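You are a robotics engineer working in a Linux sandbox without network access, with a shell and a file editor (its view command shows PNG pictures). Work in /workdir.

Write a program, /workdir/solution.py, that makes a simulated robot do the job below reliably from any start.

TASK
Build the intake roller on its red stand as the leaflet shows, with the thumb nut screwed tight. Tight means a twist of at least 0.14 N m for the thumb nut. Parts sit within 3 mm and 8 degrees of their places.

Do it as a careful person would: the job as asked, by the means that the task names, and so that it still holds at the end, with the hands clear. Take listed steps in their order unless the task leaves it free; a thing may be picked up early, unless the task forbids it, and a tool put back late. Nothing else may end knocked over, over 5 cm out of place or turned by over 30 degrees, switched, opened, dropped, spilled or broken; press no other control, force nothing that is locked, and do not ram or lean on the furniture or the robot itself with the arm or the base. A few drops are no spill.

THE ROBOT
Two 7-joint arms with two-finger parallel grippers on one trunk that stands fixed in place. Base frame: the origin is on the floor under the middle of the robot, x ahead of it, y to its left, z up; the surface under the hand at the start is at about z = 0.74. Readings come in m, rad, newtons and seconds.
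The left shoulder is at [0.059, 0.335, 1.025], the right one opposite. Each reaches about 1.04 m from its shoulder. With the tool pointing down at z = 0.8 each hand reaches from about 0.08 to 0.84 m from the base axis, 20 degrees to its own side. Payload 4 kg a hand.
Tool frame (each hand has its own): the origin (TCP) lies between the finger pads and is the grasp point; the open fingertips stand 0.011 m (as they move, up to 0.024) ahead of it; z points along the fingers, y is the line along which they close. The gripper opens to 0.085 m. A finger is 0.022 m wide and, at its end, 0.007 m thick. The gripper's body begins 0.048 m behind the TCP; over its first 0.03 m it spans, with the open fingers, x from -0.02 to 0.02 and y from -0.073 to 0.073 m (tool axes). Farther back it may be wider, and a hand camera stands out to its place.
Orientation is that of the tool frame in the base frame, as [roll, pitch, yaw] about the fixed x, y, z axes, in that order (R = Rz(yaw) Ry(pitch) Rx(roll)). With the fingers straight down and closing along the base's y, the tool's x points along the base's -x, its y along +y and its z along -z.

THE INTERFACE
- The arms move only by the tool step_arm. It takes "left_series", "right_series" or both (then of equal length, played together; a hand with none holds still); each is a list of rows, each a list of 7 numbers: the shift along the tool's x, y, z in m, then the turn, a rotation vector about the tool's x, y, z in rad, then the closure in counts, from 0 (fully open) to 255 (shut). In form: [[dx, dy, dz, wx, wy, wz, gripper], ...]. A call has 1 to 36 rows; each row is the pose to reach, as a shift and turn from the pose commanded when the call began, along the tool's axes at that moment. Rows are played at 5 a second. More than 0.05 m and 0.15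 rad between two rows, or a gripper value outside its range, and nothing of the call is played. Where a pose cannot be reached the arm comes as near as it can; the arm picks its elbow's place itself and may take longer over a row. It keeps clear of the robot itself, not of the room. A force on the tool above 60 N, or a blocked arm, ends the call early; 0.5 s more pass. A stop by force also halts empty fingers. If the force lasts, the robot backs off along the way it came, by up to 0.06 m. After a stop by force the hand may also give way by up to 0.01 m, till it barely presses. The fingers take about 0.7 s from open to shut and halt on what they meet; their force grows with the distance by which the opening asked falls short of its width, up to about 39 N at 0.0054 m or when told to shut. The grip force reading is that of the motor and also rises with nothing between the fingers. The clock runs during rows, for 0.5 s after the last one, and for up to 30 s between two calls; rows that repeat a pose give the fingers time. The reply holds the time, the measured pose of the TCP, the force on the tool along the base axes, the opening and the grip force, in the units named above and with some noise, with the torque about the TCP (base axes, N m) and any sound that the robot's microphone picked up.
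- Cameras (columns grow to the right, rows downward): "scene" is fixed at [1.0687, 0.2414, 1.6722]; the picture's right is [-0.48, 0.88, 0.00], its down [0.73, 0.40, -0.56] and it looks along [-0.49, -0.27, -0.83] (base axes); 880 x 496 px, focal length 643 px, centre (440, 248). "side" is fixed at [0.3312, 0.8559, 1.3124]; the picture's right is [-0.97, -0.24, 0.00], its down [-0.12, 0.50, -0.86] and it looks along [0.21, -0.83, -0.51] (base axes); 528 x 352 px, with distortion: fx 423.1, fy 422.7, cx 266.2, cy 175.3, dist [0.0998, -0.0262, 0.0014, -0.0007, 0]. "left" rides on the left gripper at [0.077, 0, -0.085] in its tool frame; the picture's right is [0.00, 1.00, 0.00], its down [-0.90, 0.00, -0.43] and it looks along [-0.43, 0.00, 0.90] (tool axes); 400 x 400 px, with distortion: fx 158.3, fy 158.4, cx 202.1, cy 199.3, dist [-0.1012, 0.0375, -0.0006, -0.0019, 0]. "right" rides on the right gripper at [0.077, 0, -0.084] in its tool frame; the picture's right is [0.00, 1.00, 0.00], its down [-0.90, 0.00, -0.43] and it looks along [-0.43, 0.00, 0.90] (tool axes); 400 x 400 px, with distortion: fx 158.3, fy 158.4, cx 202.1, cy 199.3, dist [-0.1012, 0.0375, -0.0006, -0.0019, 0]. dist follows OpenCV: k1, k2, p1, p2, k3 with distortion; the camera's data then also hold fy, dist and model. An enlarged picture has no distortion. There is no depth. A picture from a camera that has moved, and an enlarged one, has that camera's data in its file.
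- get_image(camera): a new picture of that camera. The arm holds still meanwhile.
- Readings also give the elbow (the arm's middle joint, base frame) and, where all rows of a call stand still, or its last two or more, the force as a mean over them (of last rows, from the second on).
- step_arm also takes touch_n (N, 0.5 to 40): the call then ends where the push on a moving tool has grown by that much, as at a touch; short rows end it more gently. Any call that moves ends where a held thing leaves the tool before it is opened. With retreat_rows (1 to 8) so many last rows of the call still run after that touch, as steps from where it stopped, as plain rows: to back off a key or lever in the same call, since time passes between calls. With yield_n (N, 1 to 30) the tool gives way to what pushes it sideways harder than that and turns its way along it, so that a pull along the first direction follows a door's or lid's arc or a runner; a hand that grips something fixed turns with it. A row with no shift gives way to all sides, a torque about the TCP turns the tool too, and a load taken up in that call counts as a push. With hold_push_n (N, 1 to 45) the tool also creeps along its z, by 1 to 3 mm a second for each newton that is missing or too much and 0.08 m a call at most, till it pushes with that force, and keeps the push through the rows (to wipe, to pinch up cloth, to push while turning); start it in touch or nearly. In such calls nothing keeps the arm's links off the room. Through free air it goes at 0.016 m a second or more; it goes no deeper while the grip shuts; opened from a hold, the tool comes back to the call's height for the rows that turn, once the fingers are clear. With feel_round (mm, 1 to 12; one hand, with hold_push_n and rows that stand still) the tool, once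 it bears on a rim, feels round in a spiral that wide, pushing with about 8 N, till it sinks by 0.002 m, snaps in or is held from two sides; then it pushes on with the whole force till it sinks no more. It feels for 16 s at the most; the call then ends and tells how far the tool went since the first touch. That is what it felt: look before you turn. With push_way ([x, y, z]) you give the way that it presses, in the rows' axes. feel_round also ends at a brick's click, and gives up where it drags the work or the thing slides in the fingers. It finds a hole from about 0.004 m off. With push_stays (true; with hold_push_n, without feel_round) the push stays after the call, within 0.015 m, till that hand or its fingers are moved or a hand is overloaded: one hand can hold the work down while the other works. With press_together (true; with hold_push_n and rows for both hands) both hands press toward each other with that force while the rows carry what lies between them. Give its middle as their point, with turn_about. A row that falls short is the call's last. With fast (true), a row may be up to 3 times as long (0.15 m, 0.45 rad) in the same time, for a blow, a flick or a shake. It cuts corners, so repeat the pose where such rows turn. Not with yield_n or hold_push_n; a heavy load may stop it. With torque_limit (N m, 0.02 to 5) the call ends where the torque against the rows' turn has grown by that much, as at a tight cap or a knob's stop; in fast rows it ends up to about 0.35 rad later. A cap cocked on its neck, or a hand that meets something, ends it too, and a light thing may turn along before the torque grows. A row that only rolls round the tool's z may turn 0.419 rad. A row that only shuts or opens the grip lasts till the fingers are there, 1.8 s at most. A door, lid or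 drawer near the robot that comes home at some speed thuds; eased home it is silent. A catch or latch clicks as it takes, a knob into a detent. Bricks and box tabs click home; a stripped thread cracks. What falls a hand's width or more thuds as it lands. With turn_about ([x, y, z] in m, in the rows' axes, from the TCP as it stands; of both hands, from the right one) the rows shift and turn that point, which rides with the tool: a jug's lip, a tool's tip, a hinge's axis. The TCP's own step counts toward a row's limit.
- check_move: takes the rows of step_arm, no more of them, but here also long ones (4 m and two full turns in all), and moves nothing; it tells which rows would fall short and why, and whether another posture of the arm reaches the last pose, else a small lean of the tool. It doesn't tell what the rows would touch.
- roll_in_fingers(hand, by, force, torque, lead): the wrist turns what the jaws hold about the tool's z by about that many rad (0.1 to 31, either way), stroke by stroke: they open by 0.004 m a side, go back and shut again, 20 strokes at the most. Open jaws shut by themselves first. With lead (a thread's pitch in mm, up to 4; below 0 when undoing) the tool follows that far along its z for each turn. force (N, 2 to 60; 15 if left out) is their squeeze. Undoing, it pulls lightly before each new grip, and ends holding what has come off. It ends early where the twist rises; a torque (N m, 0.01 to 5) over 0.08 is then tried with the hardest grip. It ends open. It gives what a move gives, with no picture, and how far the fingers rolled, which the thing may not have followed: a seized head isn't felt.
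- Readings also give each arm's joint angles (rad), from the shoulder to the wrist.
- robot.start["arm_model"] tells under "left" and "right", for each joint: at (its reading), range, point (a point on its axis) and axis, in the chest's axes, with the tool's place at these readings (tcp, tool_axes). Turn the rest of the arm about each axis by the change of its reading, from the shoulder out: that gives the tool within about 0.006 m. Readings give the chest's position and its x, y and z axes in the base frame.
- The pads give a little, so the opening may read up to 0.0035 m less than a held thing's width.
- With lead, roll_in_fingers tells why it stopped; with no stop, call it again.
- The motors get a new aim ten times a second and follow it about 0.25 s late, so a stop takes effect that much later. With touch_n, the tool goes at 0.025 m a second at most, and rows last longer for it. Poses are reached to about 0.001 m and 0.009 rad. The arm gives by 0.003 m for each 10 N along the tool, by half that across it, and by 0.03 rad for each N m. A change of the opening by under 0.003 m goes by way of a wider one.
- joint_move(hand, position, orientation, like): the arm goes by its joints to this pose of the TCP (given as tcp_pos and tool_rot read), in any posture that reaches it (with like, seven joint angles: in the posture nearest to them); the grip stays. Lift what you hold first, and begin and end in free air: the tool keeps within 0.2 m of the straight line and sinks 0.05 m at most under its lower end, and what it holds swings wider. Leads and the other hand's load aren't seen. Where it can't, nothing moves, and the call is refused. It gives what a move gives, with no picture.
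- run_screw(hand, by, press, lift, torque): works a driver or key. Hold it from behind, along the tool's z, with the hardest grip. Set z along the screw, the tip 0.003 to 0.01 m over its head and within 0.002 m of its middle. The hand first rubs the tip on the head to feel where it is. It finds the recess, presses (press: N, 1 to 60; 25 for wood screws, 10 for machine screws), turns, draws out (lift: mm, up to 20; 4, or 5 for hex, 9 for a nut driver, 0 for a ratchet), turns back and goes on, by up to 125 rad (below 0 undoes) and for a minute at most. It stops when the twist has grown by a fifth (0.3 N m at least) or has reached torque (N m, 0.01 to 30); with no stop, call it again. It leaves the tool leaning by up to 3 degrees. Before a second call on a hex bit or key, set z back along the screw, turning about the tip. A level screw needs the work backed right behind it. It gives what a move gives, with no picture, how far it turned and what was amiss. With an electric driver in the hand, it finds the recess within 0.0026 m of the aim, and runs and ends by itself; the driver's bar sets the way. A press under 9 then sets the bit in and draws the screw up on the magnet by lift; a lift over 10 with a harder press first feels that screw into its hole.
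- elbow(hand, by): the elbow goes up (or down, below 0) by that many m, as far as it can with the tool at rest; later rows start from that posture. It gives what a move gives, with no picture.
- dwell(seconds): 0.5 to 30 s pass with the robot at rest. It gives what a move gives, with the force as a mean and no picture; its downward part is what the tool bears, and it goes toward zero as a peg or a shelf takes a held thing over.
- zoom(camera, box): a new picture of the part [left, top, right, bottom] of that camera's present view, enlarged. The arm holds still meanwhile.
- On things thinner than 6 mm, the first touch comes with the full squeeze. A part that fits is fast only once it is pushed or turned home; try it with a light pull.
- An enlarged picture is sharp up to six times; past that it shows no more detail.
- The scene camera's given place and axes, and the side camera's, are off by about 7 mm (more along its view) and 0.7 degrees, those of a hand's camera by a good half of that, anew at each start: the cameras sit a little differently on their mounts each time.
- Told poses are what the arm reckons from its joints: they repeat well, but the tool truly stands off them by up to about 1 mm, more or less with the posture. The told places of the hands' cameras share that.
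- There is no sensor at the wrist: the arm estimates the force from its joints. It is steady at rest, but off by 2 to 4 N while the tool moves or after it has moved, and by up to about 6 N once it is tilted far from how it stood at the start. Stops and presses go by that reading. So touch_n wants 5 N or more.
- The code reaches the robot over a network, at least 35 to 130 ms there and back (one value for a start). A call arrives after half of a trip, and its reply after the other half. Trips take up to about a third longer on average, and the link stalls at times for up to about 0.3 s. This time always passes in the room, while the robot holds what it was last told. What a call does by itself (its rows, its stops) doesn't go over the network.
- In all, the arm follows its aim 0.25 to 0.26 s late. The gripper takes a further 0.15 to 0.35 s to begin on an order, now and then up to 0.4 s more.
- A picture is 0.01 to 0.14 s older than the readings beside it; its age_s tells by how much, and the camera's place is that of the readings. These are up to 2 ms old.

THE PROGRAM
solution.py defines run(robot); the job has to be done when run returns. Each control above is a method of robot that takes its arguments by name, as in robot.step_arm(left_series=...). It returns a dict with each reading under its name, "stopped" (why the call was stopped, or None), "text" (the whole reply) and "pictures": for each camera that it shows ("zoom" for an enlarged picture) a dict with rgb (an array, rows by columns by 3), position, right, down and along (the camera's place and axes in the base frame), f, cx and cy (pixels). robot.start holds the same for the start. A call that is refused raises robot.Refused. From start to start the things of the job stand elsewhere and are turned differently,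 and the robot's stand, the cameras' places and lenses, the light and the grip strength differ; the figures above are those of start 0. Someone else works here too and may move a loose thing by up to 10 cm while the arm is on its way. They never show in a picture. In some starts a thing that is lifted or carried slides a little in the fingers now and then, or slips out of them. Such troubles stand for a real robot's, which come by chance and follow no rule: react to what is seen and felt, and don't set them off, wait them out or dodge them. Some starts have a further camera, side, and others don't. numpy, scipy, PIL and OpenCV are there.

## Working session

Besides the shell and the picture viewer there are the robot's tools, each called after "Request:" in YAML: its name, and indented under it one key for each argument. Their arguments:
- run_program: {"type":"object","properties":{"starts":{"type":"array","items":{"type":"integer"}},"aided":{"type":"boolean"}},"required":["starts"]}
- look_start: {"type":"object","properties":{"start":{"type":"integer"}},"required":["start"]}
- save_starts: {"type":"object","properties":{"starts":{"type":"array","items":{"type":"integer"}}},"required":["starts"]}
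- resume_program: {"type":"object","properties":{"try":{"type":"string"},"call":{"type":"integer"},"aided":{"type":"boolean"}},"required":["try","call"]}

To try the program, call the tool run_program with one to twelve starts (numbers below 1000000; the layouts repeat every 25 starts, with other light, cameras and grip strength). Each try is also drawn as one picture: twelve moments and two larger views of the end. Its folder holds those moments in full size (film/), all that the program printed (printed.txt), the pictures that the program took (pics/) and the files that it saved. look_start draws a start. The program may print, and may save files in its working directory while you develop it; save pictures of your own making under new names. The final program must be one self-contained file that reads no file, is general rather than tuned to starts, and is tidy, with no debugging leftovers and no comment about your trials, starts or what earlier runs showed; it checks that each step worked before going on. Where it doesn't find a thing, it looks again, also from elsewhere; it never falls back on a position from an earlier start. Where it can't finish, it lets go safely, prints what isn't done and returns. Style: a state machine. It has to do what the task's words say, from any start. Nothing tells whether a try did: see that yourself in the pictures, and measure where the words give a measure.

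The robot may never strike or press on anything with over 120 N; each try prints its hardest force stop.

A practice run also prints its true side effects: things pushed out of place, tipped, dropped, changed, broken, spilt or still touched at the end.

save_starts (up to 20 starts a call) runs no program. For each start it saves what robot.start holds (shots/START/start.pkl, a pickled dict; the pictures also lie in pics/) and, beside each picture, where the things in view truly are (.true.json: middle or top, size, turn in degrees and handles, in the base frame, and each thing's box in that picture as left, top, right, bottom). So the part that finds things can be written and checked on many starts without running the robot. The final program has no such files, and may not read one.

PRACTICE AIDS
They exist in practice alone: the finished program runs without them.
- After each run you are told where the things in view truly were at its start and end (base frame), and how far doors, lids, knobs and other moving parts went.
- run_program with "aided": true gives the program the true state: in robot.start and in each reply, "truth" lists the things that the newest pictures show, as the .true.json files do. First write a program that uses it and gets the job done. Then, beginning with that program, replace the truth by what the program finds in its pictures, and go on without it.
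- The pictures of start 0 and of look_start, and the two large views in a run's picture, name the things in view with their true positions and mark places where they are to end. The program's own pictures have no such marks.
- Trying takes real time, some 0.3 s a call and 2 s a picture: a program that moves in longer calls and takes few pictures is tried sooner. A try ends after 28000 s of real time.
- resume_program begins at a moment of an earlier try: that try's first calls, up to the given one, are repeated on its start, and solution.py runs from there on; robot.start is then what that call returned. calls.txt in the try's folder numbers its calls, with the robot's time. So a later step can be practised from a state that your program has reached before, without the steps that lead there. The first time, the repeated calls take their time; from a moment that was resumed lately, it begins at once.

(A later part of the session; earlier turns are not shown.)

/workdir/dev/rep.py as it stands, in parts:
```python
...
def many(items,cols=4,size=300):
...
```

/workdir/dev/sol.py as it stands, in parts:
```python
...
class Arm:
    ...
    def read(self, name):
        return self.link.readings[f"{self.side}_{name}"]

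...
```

```bash
cd /workdir && f=runs/025_start30014/log.txt; for n in $(grep -n "TROUBLE" $f | cut -d: -f1); do sed -n "$((n-36)),$((n+10))p" $f | cut -c1-220; echo ......; done; grep -n "^[A-Z]\|loose" $f | cut -c1-250 | sed -n 1,140p | grep -v "^[0-9]*:\(CARRY\|ALIGN\|OFFER\|LOWER\|RELEASE\)"
```

```text
  #120 step_ l 3 t 193.7 [605.6,-12.9,854.] F [-2.,0.,7.] w 12.8 q [-0.5,1.76,-1.45,1.39,0.3,0.66,1.56]  
RELEASE shaft real 456 call 120 
  rise 1.0 mouth 22.0 track [0.2,0.5,5.9]
  #121 step_ l 1 t 194.4 [605.7,-13.2,854.1] F [-0.,-1.,-1.] w 12.8 q [-0.5,1.75,-1.45,1.39,0.3,0.66,1.55]  
  #122 step_ l 1 t 195.6 [605.6,-13.3,854.1] F [0.,-2.,-3.] w 24.8 q [-0.5,1.75,-1.45,1.4,0.3,0.65,1.55]  
  #123 step_ l 3 t 196.9 [606.5,46.1,866.1] F [-0.,-2.,-2.] w 24.8 q [-0.61,1.73,-1.45,1.41,0.29,0.76,1.56]  
  fit v65 shaft e 0.68 c 0.95 s 25 [605.1,-30.6,865.6] lean 0.2
  sight_on_shaft [-0.2,-0.5,-1.4] [-0.2,0.1,0.8] touch 1.0
CHOOSE ball bearing real 464 call 125 
  #126 step_ l 11 t 201.8 [499.6,420.5,999.5] F [1.,-1.,-2.] w 24.8 q [-1.26,0.69,-1.28,1.66,0.3,1.07,1.04]  
  #127 joint l 0 t 203.5 [500.5,420.1,999.9] F [0.,-2.,-1.] w 24.8 q [-1.11,0.51,-0.92,1.66,-0.02,1.04,1.34]  
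  #128 step_ r 11 t 207.4 [500.4,-419.3,999.2] F [-1.,0.,0.] w 85.2 q [-1.14,0.54,-0.99,1.66,0.03,1.04,1.29]  
APPROACH ball bearing real 472 call 128 right cost 0.3 tilt 54 head 91>90 open 45
  #129 step_ r 1 t 210.6 [500.2,-419.9,999.3] F [-2.,0.,1.] w 44.0 q [-1.15,0.54,-0.99,1.66,0.03,1.04,1.29]  
  #130 step_ r 10 t 214.0 [502.8,-82.7,818.] F [1.,1.,0.] w 44.0 q [-0.63,1.26,-1.06,1.83,0.1,0.44,1.57]  
  fit v66 ball bearing e 0.79 c 1.00 s 93 [503.6,-72.,752.8] lean 0.8
  fit v66 ball bearing e 0.78 c 1.00 s 92 [503.6,-72.2,753.5] lean 0.0
  fit v68 ball bearing e 0.26 c 0.64 s -4 [545.9,-24.2,764.5] lean 62.4
  fit v69 ball bearing e 0.31 c 0.79 s 1 [616.3,6.4,777.9] lean 51.1
  fit v70 green wheel e 0.33 c 0.59 s 7 [498.6,3.,772.7] lean 70.8
  fit v70 long spacer e 0.35 c 0.45 s 4 [500.,5.,769.4] lean 11.7
GRIP ball bearing real 491 call 136 right cost 0.4 tilt 54 head 93>90 open 45
  #137 step_ r 1 t 222.1 [504.6,-81.9,819.1] F [-1.,1.,0.] w 44.0 q [-0.62,1.26,-1.07,1.8,0.1,0.48,1.57]  
  #138 step_ r 10 t 224.7 [503.5,-81.1,774.] F [1.,2.,-0.] w 44.0 q [-0.6,1.35,-1.02,1.79,0.14,0.44,1.62]  
  #139 step_ r 1 t 226.5 [503.5,-81.2,774.3] F [0.,2.,0.] w 28.0 q [-0.6,1.35,-1.02,1.79,0.14,0.44,1.62]  
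  #140 step_ r 4 t 227.8 [503.4,-81.6,819.5] F [-1.,2.,0.] w 28.0 q [-0.61,1.25,-1.05,1.8,0.07,0.48,1.6]  
CARRY ball bearing real 498 call 140 
  #142 step_ r 6 t 230.7 [604.9,-78.9,1008.5] F [0.,1.,-1.] w 28.0 q [-0.52,1.,-1.14,1.36,-0.04,0.94,1.38]  
ALIGN ball bearing real 500 call 142 
  fit v71 ball bearing e 0.75 c 1.00 s 80 [604.7,-69.,979.2] lean 7.5
  fit v71 ball bearing e 0.55 c 1.00 s 47 [604.9,-71.8,987.4] lean 0.2
  sight_load [0.1,0.1,-8.3] [7.7,-0.,1.]
  fit v72 shaft's tip e 0.73 c 0.00 s 7 [606.,-30.4,963.] lean 0.0
  sight_shaft [0.7,-0.3,0.] [0.1,0.2,0.]
OFFER ball bearing real 505 call 145 
  rise 185.7 mouth 174.0 track [-0.3,-0.1,-0.5]
TROUBLE the ball bearing has turned too far in the fingers
RECOVER ball bearing real 505 call 145 
  #146 step_ r 6 t 234.6 [503.6,-82.6,818.8] F [0.,2.,0.] w 28.0 q [-0.61,1.25,-1.05,1.8,0.08,0.49,1.59]  
  #147 step_ r 9 t 237.5 [504.4,-81.7,777.8] F [-1.,2.,0.] w 28.0 q [-0.6,1.34,-1.02,1.78,0.12,0.45,1.63] stopped in row 9 (right hand): the force on the tool changed by as much as was asked; the commanded pose now lies 
  #148 step_ r 1 t 238.6 [504.4,-81.7,777.7] F [-0.,2.,-0.] w 44.4 q [-0.6,1.34,-1.02,1.78,0.12,0.45,1.63]  
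  #149 step_ r 3 t 239.8 [504.9,-83.,823.] F [1.,3.,-0.] w 44.8 q [-0.62,1.25,-1.06,1.8,0.09,0.5,1.58]  
  #150 step_ r 10 t 242.5 [500.,-420.6,1000.7] F [1.,3.,-1.] w 44.4 q [-1.15,0.54,-1.,1.66,0.03,1.04,1.29]  
SURVEY ball bearing real 514 call 150 
  #151 step_ l 2 t 244.3 [507.7,490.6,1026.3] F [-0.,-2.,-1.] w 24.8 q [-1.16,0.58,-0.89,1.46,0.01,1.23,1.41]  
  fit v74 orange wheel e 0.85 c 1.00 s 141 [643.4,301.2,758.9] lean 0.6
  fit v74 orange wheel e 0.85 c 1.00 s 139 [643.3,301.3,759.] lean 0.0
......
  #305 step_ r 10 t 471.2 [499.1,-420.9,1000.7] F [-1.,3.,-0.] w 32.4 q [-1.16,0.54,-1.,1.66,0.03,1.04,1.29]  
APPROACH orange wheel real 885 call 305 left cost 0.3 tilt 54 head -65>-90 open 67
  #306 step_ l 1 t 477.1 [499.2,419.8,999.7] F [1.,-1.,0.] w 66.4 q [-1.11,0.51,-0.91,1.66,-0.04,1.04,1.35]  
  #307 step_ l 7 t 479.8 [639.4,308.1,819.8] F [1.,-4.,-0.] w 66.4 q [-0.93,1.25,-0.99,1.59,-0.06,0.56,1.65]  
  fit v142 orange wheel e 0.82 c 1.00 s 117 [643.1,301.5,758.] lean 0.8
  fit v142 orange wheel e 0.80 c 1.00 s 113 [643.,301.7,759.] lean 0.0
GRIP orange wheel real 895 call 310 left cost 0.3 tilt 54 head -65>-90 open 67
  #311 step_ l 1 t 483.8 [640.4,307.9,818.3] F [0.,-4.,-2.] w 66.4 q [-0.93,1.25,-0.98,1.58,-0.06,0.56,1.65]  
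  #312 step_ l 9 t 486.1 [639.,308.4,774.7] F [-1.,-2.,-0.] w 66.4 q [-0.92,1.34,-0.96,1.57,-0.03,0.52,1.69]  
  #313 step_ l 1 t 487.9 [639.4,308.3,775.] F [-0.,-2.,2.] w 50.0 q [-0.92,1.34,-0.96,1.57,-0.03,0.52,1.69]  
  #314 step_ l 4 t 489.3 [639.2,308.5,819.9] F [-0.,-3.,-3.] w 50.0 q [-0.94,1.25,-0.99,1.59,-0.05,0.56,1.64]  
CARRY orange wheel real 902 call 314 
  #316 step_ l 9 t 492.8 [605.9,34.,1009.] F [2.,1.,-2.] w 50.0 q [-0.42,0.97,-1.09,1.35,-0.1,0.87,1.36]  
ALIGN orange wheel real 905 call 316 
  fit v144 orange wheel e 0.79 c 1.00 s 110 [605.3,25.1,991.6] lean 0.8
  fit v144 orange wheel e 0.70 c 1.00 s 90 [605.3,25.7,993.6] lean 0.1
  sight_load [-0.1,0.,-0.] [0.,-0.,-0.8]
  fit v145 shaft's tip e 0.74 c 0.00 s 8 [605.5,-29.4,963.] lean 0.0
  sight_shaft [0.2,0.7,0.] [-0.2,0.1,-0.]
OFFER orange wheel real 911 call 319 
  rise 134.6 mouth 114.0 track [-0.5,-0.7,-0.1]
  #320 step_ l 3 t 496.1 [605.1,-22.5,1007.9] F [2.,-2.,-2.] w 50.0 q [-0.31,0.97,-1.06,1.34,-0.1,0.79,1.31]  
  #321 step_ l 5 t 497.6 [605.1,-22.7,990.] F [1.,-1.,-1.] w 50.0 q [-0.31,1.,-1.06,1.36,-0.1,0.75,1.32]  
  #322 step_ l 8 t 499.8 [604.7,-21.9,981.1] F [1.,-1.,-2.] w 50.0 q [-0.31,1.01,-1.05,1.38,-0.09,0.74,1.33]  
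LOWER orange wheel real 915 call 322 
  rise 106.8 mouth 114.0 track [-0.7,-0.1,-0.2]
  #323 step_ l 23 t 505.3 [605.4,-23.,875.3] F [0.,-1.,-1.] w 50.0 q [-0.3,1.19,-1.02,1.44,-0.04,0.58,1.44] stopped in row 23 (left hand): the force on the tool changed by as much as was asked; the commanded pose now lie
RELEASE orange wheel real 923 call 323 
  rise 1.0 mouth 114.0 track [0.2,-0.5,0.]
  #324 step_ l 1 t 506.1 [605.6,-22.9,875.3] F [0.,-1.,-2.] w 50.0 q [-0.31,1.19,-1.02,1.44,-0.04,0.58,1.44]  
  #325 step_ l 1 t 507.4 [604.4,-22.4,875.2] F [0.,-1.,-2.] w 62.8 q [-0.31,1.18,-1.02,1.44,-0.04,0.58,1.44]  
  #326 step_ l 3 t 508.7 [604.2,25.9,910.4] F [2.,-1.,-1.] w 62.8 q [-0.42,1.13,-1.05,1.46,-0.04,0.68,1.45]  
  fit v146 orange wheel e 0.68 c 0.88 s 93 [605.3,-30.7,857.8] lean 0.2
  sight_on_shaft [0.,-0.6,-1.2] [-0.2,0.,0.3] touch 1.0
CHOOSE long spacer real 929 call 328 
  #329 step_ l 11 t 514.1 [499.6,419.1,1000.5] F [0.,-2.,-1.] w 62.8 q [-1.12,0.52,-0.94,1.66,-0.02,1.04,1.33]  
TROUBLE the long spacer cannot be gripped where it lies
RECOVER long spacer real 941 call 329 
SURVEY long spacer real 945 call 330 
  #331 step_ l 5 t 522.7 [418.7,460.4,1019.5] F [1.,-2.,0.] w 62.8 q [-1.37,0.17,-0.87,1.9,-0.21,0.96,1.14]  
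  fit v150 long spacer e 0.51 c 0.99 s 23 [797.1,272.7,761.6] lean 82.0
  fit v150 long spacer e 0.59 c 0.99 s 34 [809.,266.2,750.3] lean 90.0
  #337 step_ l 7 t 528.2 [418.9,190.7,1019.4] F [0.,-2.,0.] w 62.8 q [-0.88,0.06,-1.21,2.,-0.02,0.78,0.21]  
  fit v152 green wheel e 0.84 c 1.00 s 139 [497.7,19.9,758.8] lean 0.7
  fit v152 green wheel e 0.83 c 1.00 s 136 [497.7,20.,759.] lean 0.0
  fit v153 ball bearing e 0.35 c 0.00 s 4 [647.7,-41.2,764.7] lean 68.0
  fit v154 ball bearing e 0.41 c 0.19 s 5 [608.5,-72.6,764.7] lean 96.9
......
1:FIND_STAND shaft real 0 call 0 
6:CALIBRATE shaft real 16 call 6 
34:SURVEY shaft real 121 call 42 
96:  loose [('orang', '[643.,302.,759.]', 0), ('long ', '[808.,267.,750.]', 90), ('green', '[498.,20.,759.]', 0), ('shaft', '[740.,-29.,767.]', 90), ('short', '[686.,67.,755.]', 0), ('green', '[736.,-410.,750.]', 0), ('orang', '[599.,-436.,750.]', 0)
97:CHOOSE shaft real 400 call 102 
98:APPROACH shaft real 413 call 102 left cost 2.2 tilt 78 head -90>-90 open 21
103:GRIP shaft real 428 call 107 left cost 2.2 tilt 78 head -91>-90 open 21
130:CHOOSE ball bearing real 464 call 125 
134:APPROACH ball bearing real 472 call 128 right cost 0.3 tilt 54 head 91>90 open 45
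143:GRIP ball bearing real 491 call 136 right cost 0.4 tilt 54 head 93>90 open 45
158:TROUBLE the ball bearing has turned too far in the fingers
159:RECOVER ball bearing real 505 call 145 
165:SURVEY ball bearing real 514 call 150 
222:  loose [('orang', '[643.,301.,759.]', 0), ('long ', '[808.,266.,750.]', 90), ('green', '[497.,20.,759.]', 0), ('ball ', '[504.,-74.,753.]', 0), ('short', '[686.,67.,755.]', 0), ('green', '[737.,-410.,750.]', 0), ('orang', '[600.,-435.,750.]', 0)
223:CHOOSE ball bearing real 655 call 204 
224:APPROACH ball bearing real 656 call 204 right cost 0.3 tilt 54 head 93>90 open 45
230:GRIP ball bearing real 668 call 210 right cost 0.3 tilt 54 head 93>90 open 45
258:CHOOSE toothed pulley real 703 call 228 
260:APPROACH toothed pulley real 713 call 229 right cost 0.3 tilt 54 head 58>90 open 58
269:GRIP toothed pulley real 728 call 236 right cost 0.4 tilt 54 head 57>90 open 58
297:CHOOSE green wheel real 761 call 254 
299:APPROACH green wheel real 775 call 255 right cost 0.3 tilt 54 head 52>90 open 67
307:GRIP green wheel real 795 call 262 right cost 0.3 tilt 54 head 53>90 open 67
335:CHOOSE short spacer real 832 call 280 
337:APPROACH short spacer real 838 call 281 right cost 0.3 tilt 54 head 60>90 open 37
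342:GRIP short spacer real 847 call 286 right cost 0.3 tilt 54 head 60>90 open 37
370:CHOOSE orange wheel real 876 call 304 
372:APPROACH orange wheel real 885 call 305 left cost 0.3 tilt 54 head -65>-90 open 67
377:GRIP orange wheel real 895 call 310 left cost 0.3 tilt 54 head -65>-90 open 67
405:CHOOSE long spacer real 929 call 328 
407:TROUBLE the long spacer cannot be gripped where it lies
408:RECOVER long spacer real 941 call 329 
409:SURVEY long spacer real 945 call 330 
445:  loose [('long ', '[809.,266.,750.]', 90), ('green', '[498.,20.,759.]', 0), ('short', '[687.,67.,755.]', 0), ('orang', '[600.,-436.,750.]', 0), ('thumb', '[596.,-347.,759.]', 0), ('ball ', '[741.,-289.,753.]', 0)]
446:CHOOSE long spacer real 1025 call 374 
447:APPROACH long spacer real 1030 call 374 left cost 2.7 tilt 78 head -177>-90 open 37
453:GRIP long spacer real 1042 call 380 left cost 2.6 tilt 78 head -173>-90 open 37
481:CHOOSE orange wheel real 1074 call 398 
483:APPROACH orange wheel real 1079 call 399 right cost 0.3 tilt 54 head 73>75 open 67
490:GRIP orange wheel real 1091 call 405 right cost 0.3 tilt 54 head 73>75 open 67
518:CHOOSE short spacer real 1124 call 423 
520:APPROACH short spacer real 1128 call 424 left cost 0.3 tilt 54 head -84>-90 open 37
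528:GRIP short spacer real 1143 call 432 left cost 0.3 tilt 54 head -84>-90 open 37
556:CHOOSE green wheel real 1173 call 450 
558:APPROACH green wheel real 1176 call 451 left cost 0.4 tilt 54 head -122>-75 open 67
564:GRIP green wheel real 1186 call 457 left cost 0.4 tilt 54 head -122>-75 open 67
592:CHOOSE ball bearing real 1220 call 475 
594:APPROACH ball bearing real 1223 call 476 right cost 0.3 tilt 54 head 39>90 open 45
599:GRIP ball bearing real 1232 call 481 right cost 0.3 tilt 54 head 39>90 open 45
627:CHOOSE thumb nut real 1261 call 499 
630:APPROACH thumb nut real 1266 call 501 right cost 0.3 tilt 54 head 66>75 open 41
635:GRIP thumb nut real 1273 call 506 right cost 0.3 tilt 54 head 66>75 open 41
663:SCREW  real 1309 call 524 
677:END real 1727
```

```bash
cd /workdir && f=runs/025_start30011/log.txt; sed -n "360,425p" $f | cut -c1-230; cat dev/rep.py dev/state.py
```

```text
  fit v108 ball bearing e 0.29 c 0.73 s -2 [638.1,123.4,779.1] lean 57.6
  fit v109 ball bearing e 0.37 c 0.45 s 6 [576.7,126.2,758.3] lean 44.4
  fit v110 ball bearing e 0.32 c 0.96 s 1 [557.7,107.4,767.] lean 59.2
  fit v111 ball bearing e 0.36 c 0.42 s 6 [573.4,125.9,760.7] lean 40.8
  fit v112 long spacer e 0.75 c 0.98 s 31 [613.4,188.4,768.4] lean 91.4
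  fit v112 long spacer e 0.76 c 0.99 s 32 [615.5,186.,759.6] lean 90.0
  fit v114 ball bearing e 0.38 c 0.38 s 7 [566.1,119.8,758.6] lean 42.3
  fit v116 ball bearing e 0.49 c 0.00 s 29 [695.3,-4.5,751.] lean 9.0
  fit v116 short spacer e 0.83 c 0.77 s 53 [693.3,2.,757.9] lean 0.9
  fit v116 short spacer e 0.81 c 0.78 s 51 [694.2,0.4,755.8] lean 0.0
  #300 step_ l 3 t 481.9 [501.2,420.2,1000.2] F [-1.,0.,-1.] w 33.6 q [-1.18,0.58,-1.07,1.65,0.09,1.05,1.23]  
  #301 step_ r 1 t 482.8 [508.1,-448.9,1026.5] F [0.,2.,-0.] w 54.7 q [-1.12,0.52,-0.9,1.54,-0.03,1.16,1.37]  
  fit v118 green wheel e 0.83 c 1.00 s 136 [522.5,-323.2,748.3] lean 0.6
  fit v118 green wheel e 0.82 c 1.00 s 132 [522.5,-323.7,750.3] lean 0.0
  fit v119 orange wheel e 0.85 c 1.00 s 141 [655.3,-220.2,756.4] lean 0.4
  fit v119 orange wheel e 0.83 c 1.00 s 136 [654.3,-221.7,759.3] lean 0.0
  fit v120 thumb nut e 0.84 c 1.00 s 42 [717.1,-247.2,759.2] lean 0.7
  fit v120 thumb nut e 0.83 c 1.00 s 41 [717.,-247.3,759.3] lean 0.0
  fit v121 short spacer e 0.43 c 0.00 s 10 [510.4,-319.9,763.2] lean 40.4
  #310 step_ r 7 t 490.5 [506.8,-179.5,1024.9] F [0.,-1.,-1.] w 54.7 q [-0.57,0.35,-0.89,1.74,-0.04,0.86,0.83]  
  fit v125 ball bearing e 0.37 c 0.87 s 5 [581.4,17.6,758.9] lean 49.9
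  fit v126 ball bearing e 0.39 c 0.00 s 6 [591.1,111.5,761.1] lean 67.5
  fit v127 ball bearing e 0.82 c 1.00 s 111 [649.5,-41.1,750.9] lean 0.4
  fit v127 ball bearing e 0.80 c 1.00 s 108 [648.6,-41.9,753.8] lean 0.0
  fit v128 ball bearing e 0.32 c 0.86 s 2 [639.,20.8,761.7] lean 58.2
  fit v129 ball bearing e 0.38 c 0.85 s 4 [564.5,23.7,762.7] lean 59.9
  fit v130 ball bearing e 0.33 c 0.74 s 2 [657.2,46.1,782.4] lean 88.7
  fit v131 ball bearing e 0.33 c 0.66 s 2 [548.4,79.6,784.2] lean 90.2
  #322 step_ r 7 t 502.7 [500.7,-420.2,999.6] F [0.,2.,1.] w 54.7 q [-1.1,0.51,-0.9,1.66,-0.04,1.04,1.36]  
  loose [('long ', '[616.,186.,760.]', 90), ('short', '[694.,0.,756.]', 0), ('green', '[523.,-324.,750.]', 0), ('orang', '[654.,-222.,759.]', 0), ('thumb', '[717.,-247.,759.]', 0), ('ball ', '[649.,-42.,754.]', 0)]
CHOOSE long spacer real 945 call 322 
APPROACH long spacer real 948 call 322 left cost 1.8 tilt 90 head 80>-90 open 37
  #323 step_ l 1 t 506.0 [501.1,420.2,1000.] F [-0.,0.,-1.] w 36.5 q [-1.18,0.58,-1.07,1.65,0.09,1.05,1.23]  
  #324 step_ l 20 t 510.6 [618.3,184.9,824.1] F [-1.,1.,-1.] w 36.5 q [0.33,0.87,0.15,1.26,-0.14,1.06,-1.55]  
  fit v134 long spacer e 0.77 c 1.00 s 40 [615.3,185.5,759.8] lean 89.0
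  fit v134 long spacer e 0.77 c 1.00 s 39 [615.3,185.5,759.6] lean 90.0
GRIP long spacer real 958 call 327 left cost 1.8 tilt 90 head 80>-90 open 37
  #328 step_ l 1 t 514.2 [617.1,185.6,822.2] F [-0.,1.,-2.] w 36.5 q [0.33,0.87,0.15,1.27,-0.14,1.06,-1.55]  
  #329 step_ l 9 t 516.6 [616.3,185.2,777.] F [-2.,2.,-1.] w 36.5 q [0.33,0.93,0.15,1.3,-0.15,0.96,-1.54]  
  #330 step_ l 1 t 518.0 [616.3,185.3,777.1] F [-2.,2.,-1.] w 20.3 q [0.33,0.93,0.15,1.3,-0.15,0.96,-1.54]  
  #331 step_ l 4 t 519.3 [616.1,185.6,822.3] F [-1.,1.,-2.] w 20.3 q [0.33,0.86,0.16,1.27,-0.14,1.06,-1.55]  
CARRY long spacer real 964 call 331 
  #333 step_ l 25 t 526.5 [553.4,311.7,999.5] F [0.,2.,-1.] w 20.3 q [-1.14,1.03,-1.26,1.61,-0.06,0.95,1.53]  
  #334 step_ l 5 t 528.2 [606.1,203.3,998.6] F [0.,3.,1.] w 20.3 q [-0.85,1.53,-1.38,1.32,-0.17,1.12,1.77]  
ALIGN long spacer real 974 call 334 
  fit v136 long spacer e 0.80 c 0.88 s 49 [605.8,185.8,998.5] lean 1.3
  fit v136 long spacer e 0.74 c 0.87 s 42 [605.8,185.9,998.6] lean 0.0
  sight_load [0.1,0.4,-0.] [-0.,-0.,0.]
  fit v137 shaft's tip e 0.68 c 0.00 s 7 [605.7,68.5,963.3] lean 0.0
  sight_shaft [0.8,-1.2,0.] [0.4,0.2,0.]
OFFER long spacer real 979 call 337 
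  rise 114.3 mouth 94.0 track [-0.3,0.3,0.]
  #338 step_ l 6 t 532.0 [605.,85.8,998.1] F [-0.,2.,-0.] w 20.3 q [-0.69,1.54,-1.4,1.44,-0.2,0.85,1.79]  
  #339 step_ l 5 t 533.5 [604.5,86.1,979.8] F [-0.,2.,1.] w 20.3 q [-0.69,1.57,-1.39,1.43,-0.19,0.85,1.81]  
  #340 step_ l 7 t 535.5 [606.3,85.6,971.6] F [1.,2.,1.] w 20.3 q [-0.68,1.59,-1.38,1.42,-0.18,0.86,1.82]  
LOWER long spacer real 984 call 340 
  rise 87.3 mouth 94.0 track [0.5,-0.5,0.2]
  #341 step_ l 19 t 539.9 [605.8,87.6,884.4] F [2.,3.,9.] w 20.3 q [-0.67,1.74,-1.32,1.35,-0.12,0.89,1.93]  
RELEASE long spacer real 992 call 341 
  rise 0.2 mouth 94.0 track [0.7,0.3,5.1]
  #342 step_ l 1 t 540.6 [605.6,87.5,884.6] F [1.,2.,2.] w 20.3 q [-0.67,1.73,-1.32,1.36,-0.12,0.89,1.93]  
  #343 step_ l 1 t 541.8 [605.7,87.5,884.6] F [2.,2.,1.] w 33.3 q [-0.67,1.73,-1.32,1.35,-0.12,0.91,1.92]  
  #344 step_ l 4 t 543.2 [606.6,147.1,884.9] F [0.,0.,1.] w 33.3 q [-0.75,1.72,-1.3,1.3,-0.11,1.03,1.91]  
  fit v138 long spacer e 0.75 c 0.77 s 36 [605.4,70.3,884.4] lean 0.2
  sight_on_shaft [0.4,0.7,0.1] [0.1,-0.1,-0.] touch 0.2
CHOOSE orange wheel real 999 call 346 
"""Views saved by dev/trace.py, rebuilt for offline tests."""
import sys,pickle,glob,numpy as np,cv2,time
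sys.path.insert(0,'/workdir/dev')
from vis import *
KINDS={k.name:k for k in (*LEAFLET_ORDER,HUB,TIP)}
class Rec(dict):
    def __missing__(x,k):
        if k!='view': raise KeyError(k)
        a=FA(x['side'],x['mount']); a.mount_error=x['err']; a.pose=x['tool']; a.grey=x['grey']; a.width=x['width']
        a.load=Thing(KINDS[x['load'][0]],x['load'][1]) if x['load'] else None
        v=View(x['pic'],a,x['point']); Rec.kept.append(x); x['view']=v
        if len(Rec.kept)>6: Rec.kept.pop(0).pop('view',None)
        return v
    kept=[]
def views(run): return [Rec(x) for x in pickle.load(open(glob.glob(f'/workdir/runs/{run}/views.pkl')[0],'rb'))]
def many(items,cols=4,size=300):
    ims=[]
    for run,nos in items:
        V=views(run)
        for n in nos:
            x=V[n]
            if x['fits']:
                f=x['fits'][-1]; ims.append(draw(x['view'],FIGURES[KINDS[f[0]]],f[1],size=size,label='%s %d %s %.2f %.2f'%(run[9:],n,f[0][:9],f[2],f[3])))
            else:
                im=cv2.resize(x['pic']['rgb'],(size,size),interpolation=cv2.INTER_AREA); cv2.putText(im,'%s %d'%(run[9:],n),(3,14),0,0.45,(255,255,0),1); ims.append(im)
    mont(ims,cols,'/workdir/dev/m1.png',rgb=True)
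def show(run,nos,cols=4,size=280,V=None):
    V=V or views(run); ims=[]
    for n in nos:
        x=V[n]
        if x['fits']:
            f=x['fits'][-1]; ims.append(draw(x['view'],FIGURES[KINDS[f[0]]],f[1],size=size,label='%d %s %.2f %.2f'%(n,f[0][:9],f[2],f[3])))
        else:
            im=cv2.resize(x['pic']['rgb'],(size,size),interpolation=cv2.INTER_AREA); cv2.putText(im,str(n),(3,14),0,0.45,(255,255,0),1); ims.append(im)
    mont(ims,cols,'/workdir/dev/m1.png',rgb=True)
if __name__=='__main__': show(sys.argv[1],[int(n) for n in sys.argv[2:]])
"""Jobs saved by dev/trace.py, rebuilt offline with readings made from each arm's goal."""
import sys,pickle,io,re,numpy as np
sys.path.insert(0,'/workdir/dev')
import sol as M
from sol import *
np.set_printoptions(precision=3,suppress=True,linewidth=200)
def load(run,call,name=None):
    readings=pickle.load(open('/workdir/shots/%d/start.pkl'%(int(run.split('start')[1])%25),'rb'))
    class U(pickle.Unpickler):
        def persistent_load(s,k): return None if k=='robot' else readings if k=='readings' else getattr(M,k)
    with open('/workdir/runs/%s/states.pkl'%run,'rb') as f:
        while True:
            n,nm,data=pickle.load(f)
            if n==call and name in(None,nm): break
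    job=U(io.BytesIO(data)).load()
    for l in open('/workdir/runs/%s/log.txt'%run):
        m=re.match(r'  #(\d+) \S+ (\w) .* w ([\d.]+) q (\[.*?\])',l)
        if m and int(m[1])<=call:
            s='left' if m[2]=='l' else 'right'; readings[s+'_joint angles']=eval(m[4]); readings[s+'_width']=float(m[3])/1000
    for a in job.arms: put(a,a.goal)
    return job
def put(a,frame,joints=None,width=None):
    a.goal=frame; a.link.readings.update({a.side+'_tcp_pos':frame[:3,3],a.side+'_tool_rot':Rotation.from_matrix(frame[:3,:3]).as_euler('xyz')})
    if joints is not None: a.link.readings[a.side+'_joint angles']=joints
    if width is not None: a.link.readings[a.side+'_width']=width
```

```bash
cd /workdir && python - <<'EOF'
import sys; sys.path.insert(0,'dev')
from rep import *
many([('025_start30011',[94,98,100,101]),('025_start30014',[66,71,72,150])],cols=4,size=380)
EOF
```

```text
(no output)
```

View /workdir/dev/m1.png

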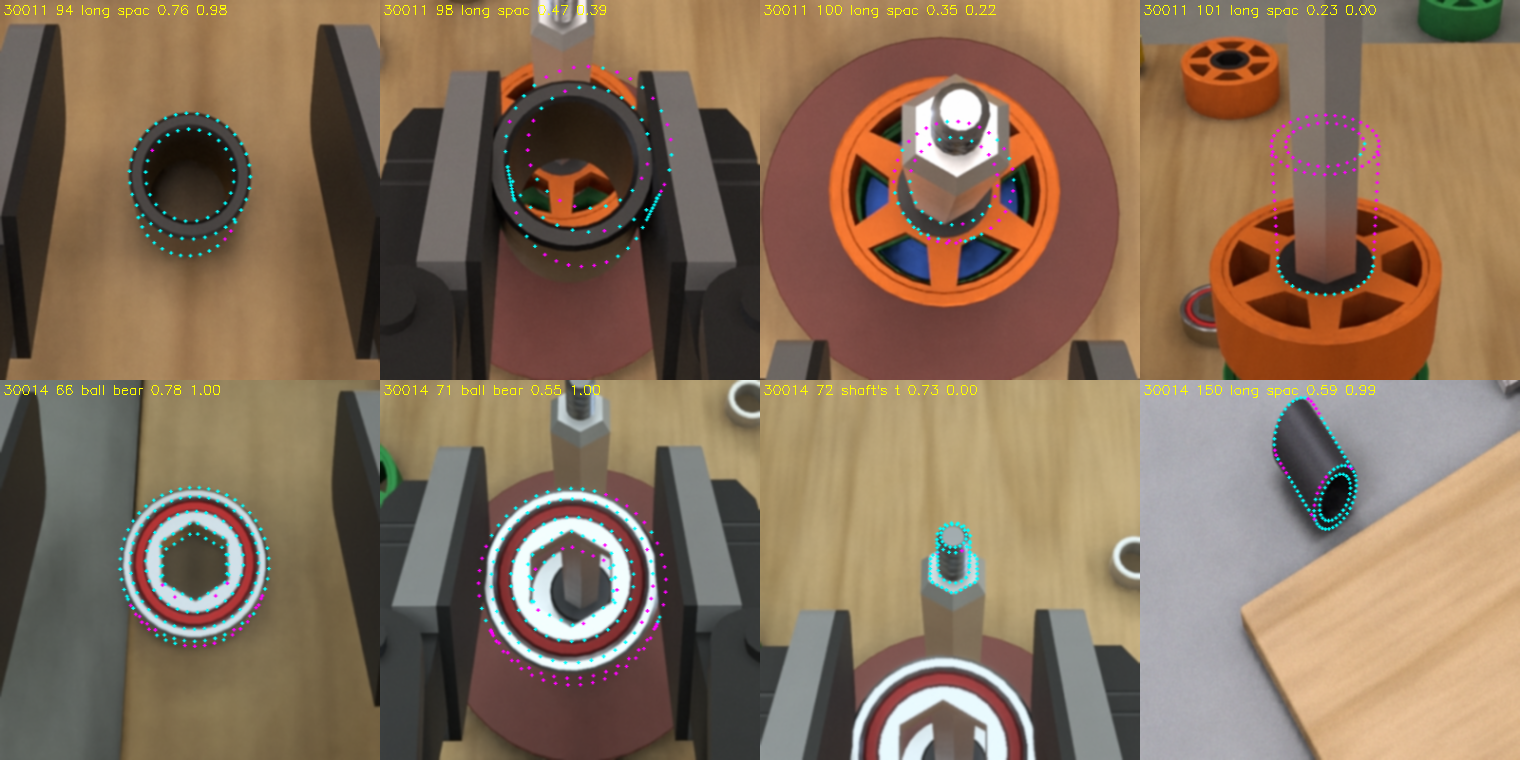

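```bash
cd /workdir && cat > /tmp/w/sl.py <<'EOF'
import glob,re,numpy as np
rows=[]
for f in sorted(glob.glob('/workdir/runs/02[015]_*/log.txt')+glob.glob('/workdir/runs/01[6-9]_*/log.txt')):
    L=open(f).read().split('\n'); st=''
    for i,l in enumerate(L):
        if re.match('[A-Z]{4}',l): st=l.split(' real')[0]
        if l.startswith('  sight_load'):
            fits=[x for x in L[i-2:i] if x.startswith('  fit')]
            m=re.findall(r'\[(.*?)\]',l)
            d,r=(np.array(eval('['+x+']')) for x in m) if m else (None,None)
            rows.append((f.split('/')[-2],st,d,r,fits))
print(len(rows))
for run,st,d,r,fits in rows:
    if d is None or np.linalg.norm(d)>1.8 or np.linalg.norm(r[:2])>2.5: print(run,st,d,r,[re.sub(r'\[.*\]','',x[6:]) for x in fits])
EOF
python /tmp/w/sl.py | cut -c1-230
```

```text
557
016_start1 ALIGN shaft [ 0.1 -1.8 -6.9] [0.2 0.  0.4] ['v76 shaft e 0.67 c 0.22  lean 0.5']
016_start1 ALIGN ball bearing [-0.3 -0.8  0. ] [-9.2 -2.5 -0.2] ['v80 ball bearing e 0.73 c 1.00  lean 9.5']
016_start1 ALIGN ball bearing [-1.   1.2  0. ] [12.3  3.4  0.5] ['v109 ball bearing e 0.69 c 1.00  lean 12.7']
017_start1 ALIGN shaft [ 1.   3.5 -1.9] [-0.6  0.1 -0.8] ['v45 stand e 0.86 c 0.90  lean 0.0', 'v45 shaft e 0.71 c 0.22  lean 0.5']
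017_start1 ALIGN short spacer [-0.5 -1.8 -5.2] [-0.   0.   1.2] ['v67 short spacer e 0.78 c 1.00  lean 16.6']
017_start1 ALIGN long spacer [-0.6  3.6  0. ] [-0.   0.   0.1] ['v271 long spacer e 0.68 c 0.16  lean 3.8']
017_start15 ALIGN shaft [0.1 2.5 6.6] [ 1.3 -0.   1. ] ['v51 stand e 0.90 c 0.96  lean 0.0', 'v51 shaft e 0.65 c 0.48  lean 1.2']
017_start15 ALIGN long spacer [-0.4 -1.7 -6.1] [ 0. -0.  0.] ['v85 long spacer e 0.73 c 0.50  lean 10.4']
017_start3 ALIGN shaft [ 0.1 -2.7  2.6] [-1.7 -0.1  0.1] ['v48 stand e 0.87 c 0.97  lean 0.0', 'v48 shaft e 0.62 c 0.34  lean 1.7']
017_start3 ALIGN ball bearing [-0.4  1.  -4.8] [12.8  3.1  1.9] ['v52 ball bearing e 0.71 c 1.00  lean 13.2']
017_start3 ALIGN short spacer [-0.1  1.1 -5.1] [ 0.   0.  -2.2] ['v71 short spacer e 0.79 c 0.98  lean 17.4']
017_start3 ALIGN short spacer [ 0.4  2.3 -5. ] [-0. -0. -0.] ['v100 short spacer e 0.78 c 1.00  lean 9.5']
017_start4 ALIGN shaft [0.1 0.3 4.3] [ 3.1 -0.  -0.7] ['v48 stand e 0.88 c 0.96  lean 0.0', 'v48 shaft e 0.66 c 0.41  lean 3.1']
017_start4 ALIGN ball bearing [ 0.1 -0.6 -4.1] [-12.5  -3.3   0.7] ['v52 ball bearing e 0.77 c 1.00  lean 12.9']
017_start4 ALIGN short spacer [-0.2 -1.3 -5.3] [ 0.  -0.   0.6] ['v68 short spacer e 0.80 c 1.00  lean 8.7']
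017_start8 ALIGN shaft [ 0.1  1.6 -2.1] [ 0.1 -0.  -0.1] ['v47 stand e 0.86 c 0.97  lean 0.0', 'v47 shaft e 0.67 c 0.51  lean 0.1']
017_start8 ALIGN short spacer [ 0.8 -1.9 -5.8] [-0.   0.   0.8] ['v70 short spacer e 0.75 c 1.00  lean 10.2']
017_start8 ALIGN short spacer [ 0.5  1.5 -6.5] [ 0.   0.  -0.6] ['v93 short spacer e 0.72 c 0.96  lean 8.5']
017_start8 ALIGN short spacer [-0.5 -2.   0. ] [ 0.  -0.  -1.1] ['v95 short spacer e 0.76 c 1.00  lean 11.1']
017_start9 ALIGN shaft [ 0.  -1.5 -1.6] [0.8 0.  0. ] ['v44 stand e 0.81 c 1.00  lean 0.0', 'v44 shaft e 0.61 c 0.41  lean 0.8']
017_start9 ALIGN short spacer [ 0.9 -2.  -7. ] [ 0.  -0.   0.5] ['v63 short spacer e 0.75 c 0.89  lean 7.9']
017_start9 ALIGN short spacer [ 0.3  0.3 -6.3] [ 0.  -0.  -0.1] ['v84 short spacer e 0.70 c 0.86  lean 5.2']
017_start9 ALIGN thumb nut [ 0.9  3.3 -4. ] [ 0.   0.  -1.4] ['v103 thumb nut e 0.68 c 0.83  lean 13.8']
019_start0 ALIGN shaft [ 0.  -1.9  1. ] [ 2.9  0.  -0.6] ['v55 stand e 0.86 c 0.89 s 57  lean 0.0', 'v55 shaft e 0.68 c 0.21 s 19  lean 2.7']
019_start1 ALIGN shaft [ 0.1 -0.8 -1.3] [ 3.   0.  -0.3] ['v44 stand e 0.86 c 0.90 s 57  lean 0.0', 'v44 shaft e 0.68 c 0.32 s 21  lean 3.1']
019_start17 ALIGN green wheel [-0.1 -0.7 -2.3] [-1.2 -0.3 -2.5] ['v65 green wheel e 0.79 c 1.00 s 111  lean 1.4', 'v65 green wheel e 0.69 c 1.00 s 89  lean 0.4']
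019_start17 ALIGN orange wheel [-0.2  1.3 -3.9] [-0.1  0.   0.2] ['v89 orange wheel e 0.80 c 1.00 s 114  lean 0.7', 'v89 orange wheel e 0.54 c 0.99 s 53  lean 0.7']
019_start17 ALIGN short spacer [-0.2  2.6  0. ] [ 0. -0.  0.] ['v96 short spacer e 0.76 c 1.00 s 42  lean 4.5', 'v96 short spacer e 0.72 c 1.00 s 36  lean 0.5']
019_start17 OFFER short spacer [ 0.1 -1.  -4.1] [3.8 0.  0.1] ['v98 short spacer e 0.76 c 1.00 s 41  lean 3.7', 'v98 short spacer e 0.68 c 0.99 s 33  lean 0.5']
019_start20 ALIGN shaft [ 0.  -1.2  2.2] [ 2.   0.  -0.4] ['v50 stand e 0.81 c 1.00 s 52  lean 0.0', 'v50 shaft e 0.61 c 0.28 s 16  lean 2.2']
019_start9 ALIGN shaft [0.1 0.3 2.1] [ 1.4  0.  -0. ] ['v48 stand e 0.79 c 1.00 s 50  lean 0.0', 'v48 shaft e 0.57 c 0.51 s 15  lean 1.6']
019_start9 ALIGN orange wheel [-0.  -0.4 -2.1] [-0.9 -0.3  0.1] ['v72 orange wheel e 0.80 c 1.00 s 114  lean 0.7', 'v72 orange wheel e 0.68 c 1.00 s 87  lean 0.3']
020_start1000 ALIGN shaft [ 0.1  0.5 -2.4] [ 2.8  0.  -0.1] ['v68 stand e 0.82 c 0.89 s 53  lean 0.0', 'v68 shaft e 0.66 c 0.34 s 20  lean 2.8']
020_start1000 ALIGN orange wheel [ 0.2 -0.9 -2.1] [-0.7 -0.2  0.3] ['v96 orange wheel e 0.80 c 1.00 s 111  lean 0.6', 'v96 orange wheel e 0.67 c 1.00 s 84  lean 0.1']
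020_start1000 ALIGN orange wheel [-0.   0.3 -2.3] [ 0.6 -0.2 -0.6] ['v107 orange wheel e 0.80 c 1.00 s 113  lean 0.6', 'v107 orange wheel e 0.65 c 1.00 s 78  lean 0.2']
020_start1002 ALIGN shaft [ 0.1  0.6 -2. ] [-0.1  0.   0.2] ['v62 stand e 0.84 c 0.89 s 55  lean 0.0', 'v62 shaft e 0.64 c 0.23 s 18  lean 0.1']
020_start1002 ALIGN green wheel [-0.3 -0.8 -3.1] [-3.1  0.  -0.3] ['v82 green wheel e 0.77 c 1.00 s 107  lean 3.2', 'v82 green wheel e 0.62 c 1.00 s 71  lean 0.1']
020_start1002 ALIGN orange wheel [-0.3 -2.  -5.5] [-1.3 -0.   0.5] ['v103 orange wheel e 0.80 c 1.00 s 112  lean 1.5', 'v103 orange wheel e 0.43 c 0.99 s 28  lean 0.2']
020_start1005 ALIGN shaft [ 0.  -0.5  6.2] [-3.6  0.   0. ] ['v77 stand e 0.83 c 0.97 s 53  lean 0.0', 'v77 shaft e 0.63 c 0.44 s 17  lean 3.8']
020_start1005 ALIGN short spacer [-0.2  0.1  1.3] [ 4. -0.  0.] ['v124 short spacer e 0.76 c 1.00 s 42  lean 3.9', 'v124 short spacer e 0.68 c 1.00 s 33  lean 0.3']
020_start1006 ALIGN shaft [ 0.1  0.9 -2.5] [-0.5 -0.1  0.8] ['v251 stand e 0.83 c 0.96 s 54  lean 0.0', 'v251 shaft e 0.60 c 0.23 s 16  lean 0.7']
020_start1006 ALIGN green wheel [ 0.1  1.3 -1.9] [ 0.8 -0.2  0. ] ['v311 green wheel e 0.81 c 1.00 s 115  lean 1.1', 'v311 green wheel e 0.69 c 1.00 s 87  lean 0.3']
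020_start1010 ALIGN shaft [ 0.   0.6 -2.9] [ 0.1 -0.  -0.2] ['v56 stand e 0.87 c 0.93 s 56  lean 0.0', 'v56 shaft e 0.68 c 0.53 s 21  lean 0.1']
020_start1010 ALIGN ball bearing [-0.2  1.5 -2.2] [ 1.9  0.5 -2.7] ['v61 ball bearing e 0.80 c 1.00 s 97  lean 2.0', 'v61 ball bearing e 0.67 c 1.00 s 71  lean 0.1']
020_start1010 ALIGN orange wheel [ 0.1 -0.2 -6.1] [ 3.4 -0.   0.1] ['v124 orange wheel e 0.81 c 1.00 s 115  lean 3.5', 'v124 orange wheel e 0.46 c 0.91 s 36  lean 0.2']
020_start1010 ALIGN green wheel [-0.2 -1.  -2. ] [ 0.3 -0.1  0.2] ['v148 green wheel e 0.78 c 1.00 s 108  lean 0.5', 'v148 green wheel e 0.68 c 1.00 s 85  lean 0.2']
020_start1013 ALIGN shaft [ 0.1  0.5 -2.1] [0.  0.  0.2] ['v63 stand e 0.85 c 0.95 s 54  lean 0.0', 'v63 shaft e 0.70 c 0.53 s 22  lean 0.0']
020_start1014 ALIGN shaft [ 0.   0.3 -7.3] [0.4 0.  0.6] ['v65 stand e 0.75 c 0.98 s 46  lean 0.0', 'v65 shaft e 0.62 c 0.23 s 18  lean 0.5']
020_start1014 ALIGN ball bearing [ 0.2  0.5 -3.5] [ 3.8  0.  -0.6] ['v71 ball bearing e 0.77 c 1.00 s 88  lean 3.7', 'v71 ball bearing e 0.62 c 1.00 s 61  lean 0.1']
020_start1014 ALIGN toothed pulley [0.3 3.1 0. ] [ 0.   0.  -0.3] ['v129 toothed pulley e 0.79 c 1.00 s 61  lean 0.6', 'v129 toothed pulley e 0.71 c 1.00 s 52  lean 0.1']
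020_start1014 ALIGN short spacer [0.1 0.6 1.1] [-3.8  0.  -0.1] ['v189 short spacer e 0.75 c 1.00 s 43  lean 3.3', 'v189 short spacer e 0.66 c 1.00 s 31  lean 0.5']
020_start1016 ALIGN green wheel [-0.2  1.  -1.9] [-0.1 -0.   0.1] ['v281 green wheel e 0.77 c 1.00 s 106  lean 0.1', 'v281 green wheel e 0.67 c 1.00 s 82  lean 0.1']
020_start1023 ALIGN shaft [ 0.1  0.  -2.4] [-0.2 -0.  -0. ] ['v76 stand e 0.85 c 0.96 s 54  lean 0.0', 'v76 shaft e 0.66 c 0.46 s 19  lean 0.2']
021_start2003 ALIGN shaft [ 0.1  1.2 -2.9] [-1.6 -0.   0.5] ['v76 stand e 0.84 c 0.89 s 55  lean 0.0', 'v76 shaft e 0.64 c 0.27 s 18  lean 1.5']
021_start2006 ALIGN shaft [ 0.1 -0.6 -2.6] [ 0.1 -0.   0.6] ['v66 stand e 0.85 c 0.94 s 55  lean 0.0', 'v66 shaft e 0.61 c 0.27 s 17  lean 0.1']
021_start2006 ALIGN ball bearing [ 0.1  0.4 -2.6] [-0.3  0.2 -0.3] ['v218 ball bearing e 0.86 c 1.00 s 102  lean 0.3', 'v218 ball bearing e 0.72 c 1.00 s 76  lean 0.1']
021_start2007 ALIGN orange wheel [ 0.3  0.1 -2. ] [-0.6  0.2 -0.2] ['v152 orange wheel e 0.81 c 1.00 s 115  lean 0.6', 'v152 orange wheel e 0.70 c 1.00 s 91  lean 0.1']
021_start2012 ALIGN shaft [ 0.1 -0.1 -1.8] [-0.1 -0.   0.7] ['v68 stand e 0.87 c 0.90 s 57  lean 0.0', 'v68 shaft e 0.62 c 0.35 s 18  lean 0.1']
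021_start2018 ALIGN orange wheel [-0.7 -1.8 -4.5] [-0.4  0.1  3.2] ['v100 orange wheel e 0.78 c 1.00 s 109  lean 0.9', 'v100 orange wheel e 0.44 c 1.00 s 33  lean 0.5']
021_start2018 ALIGN green wheel [-0.2 -2.5 -0. ] [-0.  -0.  -0.4] ['v128 green wheel e 0.75 c 1.00 s 102  lean 0.4', 'v128 green wheel e 0.71 c 1.00 s 94  lean 0.1']
021_start2021 ALIGN orange wheel [-0.2 -0.7 -2.4] [-1.1  0.  -0.2] ['v113 orange wheel e 0.76 c 1.00 s 104  lean 1.2', 'v113 orange wheel e 0.64 c 1.00 s 77  lean 0.1']
021_start2022 ALIGN shaft [ 0.1  0.5 -1.8] [-0.4 -0.1  0.4] ['v86 stand e 0.82 c 0.95 s 53  lean 0.0', 'v86 shaft e 0.63 c 0.21 s 17  lean 0.5']
021_start2022 ALIGN toothed pulley [-0.1 -0.3  2.1] [-0.8  0.2  0.1] ['v99 toothed pulley e 0.85 c 1.00 s 72  lean 0.9', 'v99 toothed pulley e 0.72 c 1.00 s 54  lean 0.2']
021_start2022 ALIGN short spacer [0.  0.3 1.4] [-4.4  0.  -0.1] ['v112 short spacer e 0.78 c 1.00 s 46  lean 4.3', 'v112 short spacer e 0.70 c 1.00 s 37  lean 0.4']
021_start2023 ALIGN shaft [ 0.1 -0.3 -2.6] [-0.2 -0.1 -0.1] ['v82 stand e 0.85 c 0.90 s 54  lean 0.0', 'v82 shaft e 0.65 c 0.50 s 20  lean 0.2']
021_start2024 ALIGN shaft [ 0.1  0.7 -2.6] [-0.2 -0.1  1.1] ['v75 stand e 0.85 c 0.91 s 56  lean 0.0', 'v75 shaft e 0.65 c 0.25 s 19  lean 0.1']
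021_start2024 ALIGN green wheel [ 0.4  0.5 -4.3] [ 1.  -0.2 -0.2] ['v93 green wheel e 0.79 c 1.00 s 112  lean 0.9', 'v93 green wheel e 0.51 c 1.00 s 48  lean 0.4']
021_start2024 ALIGN orange wheel [ 0.4  0.4 -5. ] [ 1.2 -0.3 -0.5] ['v105 orange wheel e 0.80 c 1.00 s 113  lean 1.2', 'v105 orange wheel e 0.47 c 0.99 s 38  lean 0.7']
025_start30000 ALIGN shaft [ 0.1 -0.4 -3.7] [0.5 0.  0. ] ['v61 stand e 0.85 c 1.00 s 57  lean 0.0', 'v61 shaft e 0.64 c 0.25 s 18  lean 0.7']
025_start30000 ALIGN toothed pulley [ 0.2 -0.3 -1.9] [ 0.6 -0.   2. ] ['v70 toothed pulley e 0.82 c 1.00 s 66  lean 0.9', 'v70 toothed pulley e 0.64 c 1.00 s 44  lean 0.4']
025_start30001 ALIGN green wheel [-0.1 -1.3 -2. ] [-0.5 -0.  -0.4] ['v76 green wheel e 0.75 c 1.00 s 102  lean 0.5', 'v76 green wheel e 0.64 c 1.00 s 77  lean 0.0']
025_start30004 ALIGN orange wheel [-0.1  0.2 -2.2] [-1.2 -0.  -0.2] ['v101 orange wheel e 0.76 c 1.00 s 107  lean 1.2', 'v101 orange wheel e 0.65 c 1.00 s 83  lean 0.1']
025_start30005 ALIGN shaft [ 0.  -1.7  2.8] [-0.1  0.   0.7] ['v67 stand e 0.82 c 0.99 s 54  lean 0.0', 'v67 shaft e 0.60 c 0.25 s 15  lean 0.2']
025_start30005 ALIGN green wheel [ 0.2 -0.8 -2.1] [-1.   0.   0.5] ['v125 green wheel e 0.76 c 1.00 s 104  lean 0.9', 'v125 green wheel e 0.65 c 1.00 s 78  lean 0.1']
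025_start30006 ALIGN green wheel [ 0.2  1.1 -2.8] [ 1.  -0.3  0.2] ['v82 green wheel e 0.75 c 1.00 s 103  lean 1.2', 'v82 green wheel e 0.63 c 1.00 s 76  lean 0.2']
025_start30006 ALIGN long spacer [-0.5  2.4  0. ] [-0. -0.  0.] ['v99 long spacer e 0.64 c 0.44 s 27  lean 2.4', 'v99 long spacer e 0.60 c 0.33 s 24  lean 0.1']
025_start30006 ALIGN green wheel [ 0.  -0.9 -2.2] [-0.8  0.  -0. ] ['v149 green wheel e 0.73 c 1.00 s 97  lean 0.8', 'v149 green wheel e 0.64 c 1.00 s 78  lean 0.1']
025_start30009 ALIGN shaft [ 0.  -1.2 -3.4] [ 0.3  0.  -0.8] ['v60 stand e 0.84 c 0.89 s 55  lean 0.0', 'v60 shaft e 0.67 c 0.23 s 19  lean 0.4']
025_start30009 ALIGN orange wheel [ 0.2 -0.6 -1.7] [-2.5 -0.6 -0.5] ['v84 orange wheel e 0.79 c 1.00 s 110  lean 2.5', 'v84 orange wheel e 0.67 c 1.00 s 83  lean 0.1']
025_start30009 ALIGN orange wheel [ 0.7  0.3 -2.6] [ 0.7 -0.4 -0.1] ['v95 orange wheel e 0.82 c 1.00 s 117  lean 0.8', 'v95 orange wheel e 0.66 c 1.00 s 81  lean 0.1']
025_start30009 ALIGN green wheel [ 0.8  1.4 -2.5] [ 0.8 -0.2 -0.1] ['v106 green wheel e 0.80 c 1.00 s 111  lean 1.1', 'v106 green wheel e 0.66 c 1.00 s 82  lean 0.3']
025_start30010 ALIGN orange wheel [ 0.1 -0.8 -1.8] [-1.   0.  -0.4] ['v98 orange wheel e 0.78 c 1.00 s 107  lean 0.9', 'v98 orange wheel e 0.68 c 1.00 s 84  lean 0.1']
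025_start30010 ALIGN green wheel [-0.2  0.1 -2.1] [ 0.7 -0.2 -0.1] ['v109 green wheel e 0.79 c 1.00 s 111  lean 0.7', 'v109 green wheel e 0.69 c 1.00 s 87  lean 0.2']
025_start30011 ALIGN shaft [ 0.1 -0.3 -2.6] [ 0.1 -0.   0.7] ['v63 stand e 0.83 c 0.95 s 54  lean 0.0', 'v63 shaft e 0.61 c 0.22 s 16  lean 0.3']
025_start30011 ALIGN long spacer [ 0.7 -4.9  5.7] [-24.8   0.1  -0.1] ['v98 long spacer e 0.61 c 0.54 s 25  lean 25.0', 'v98 long spacer e 0.47 c 0.39 s 14  lean 0.4']
025_start30014 ALIGN ball bearing [ 0.1  0.1 -8.3] [ 7.7 -0.   1. ] ['v71 ball bearing e 0.75 c 1.00 s 80  lean 7.5', 'v71 ball bearing e 0.55 c 1.00 s 47  lean 0.2']
025_start30014 ALIGN green wheel [ 0.1  0.2 -7.3] [4.  0.  0.1] ['v134 green wheel e 0.78 c 1.00 s 108  lean 3.9', 'v134 green wheel e 0.39 c 0.56 s 18  lean 0.3']
025_start30014 ALIGN orange wheel [ 0.5  1.6 -2.5] [ 3.8 -1.1  3. ] ['v189 orange wheel e 0.77 c 1.00 s 106  lean 4.1', 'v189 orange wheel e 0.64 c 1.00 s 77  lean 0.2']
025_start30018 ALIGN shaft [ 0.1  1.5 -3.6] [ 2.  -0.   0.8] ['v73 stand e 0.83 c 0.96 s 54  lean 0.0', 'v73 shaft e 0.68 c 0.30 s 21  lean 2.0']
025_start30021 ALIGN shaft [ 0.1  0.8 -2. ] [-0.4 -0.   0.9] ['v73 stand e 0.85 c 0.90 s 54  lean 0.0', 'v73 shaft e 0.69 c 0.45 s 21  lean 0.4']
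025_start30021 ALIGN thumb nut [-0.3 -1.8 -0. ] [ 0. -0. -0.] ['v165 thumb nut e 0.79 c 0.96 s 32  lean 0.5', 'v165 thumb nut e 0.79 c 0.96 s 32  lean 0.6']
```

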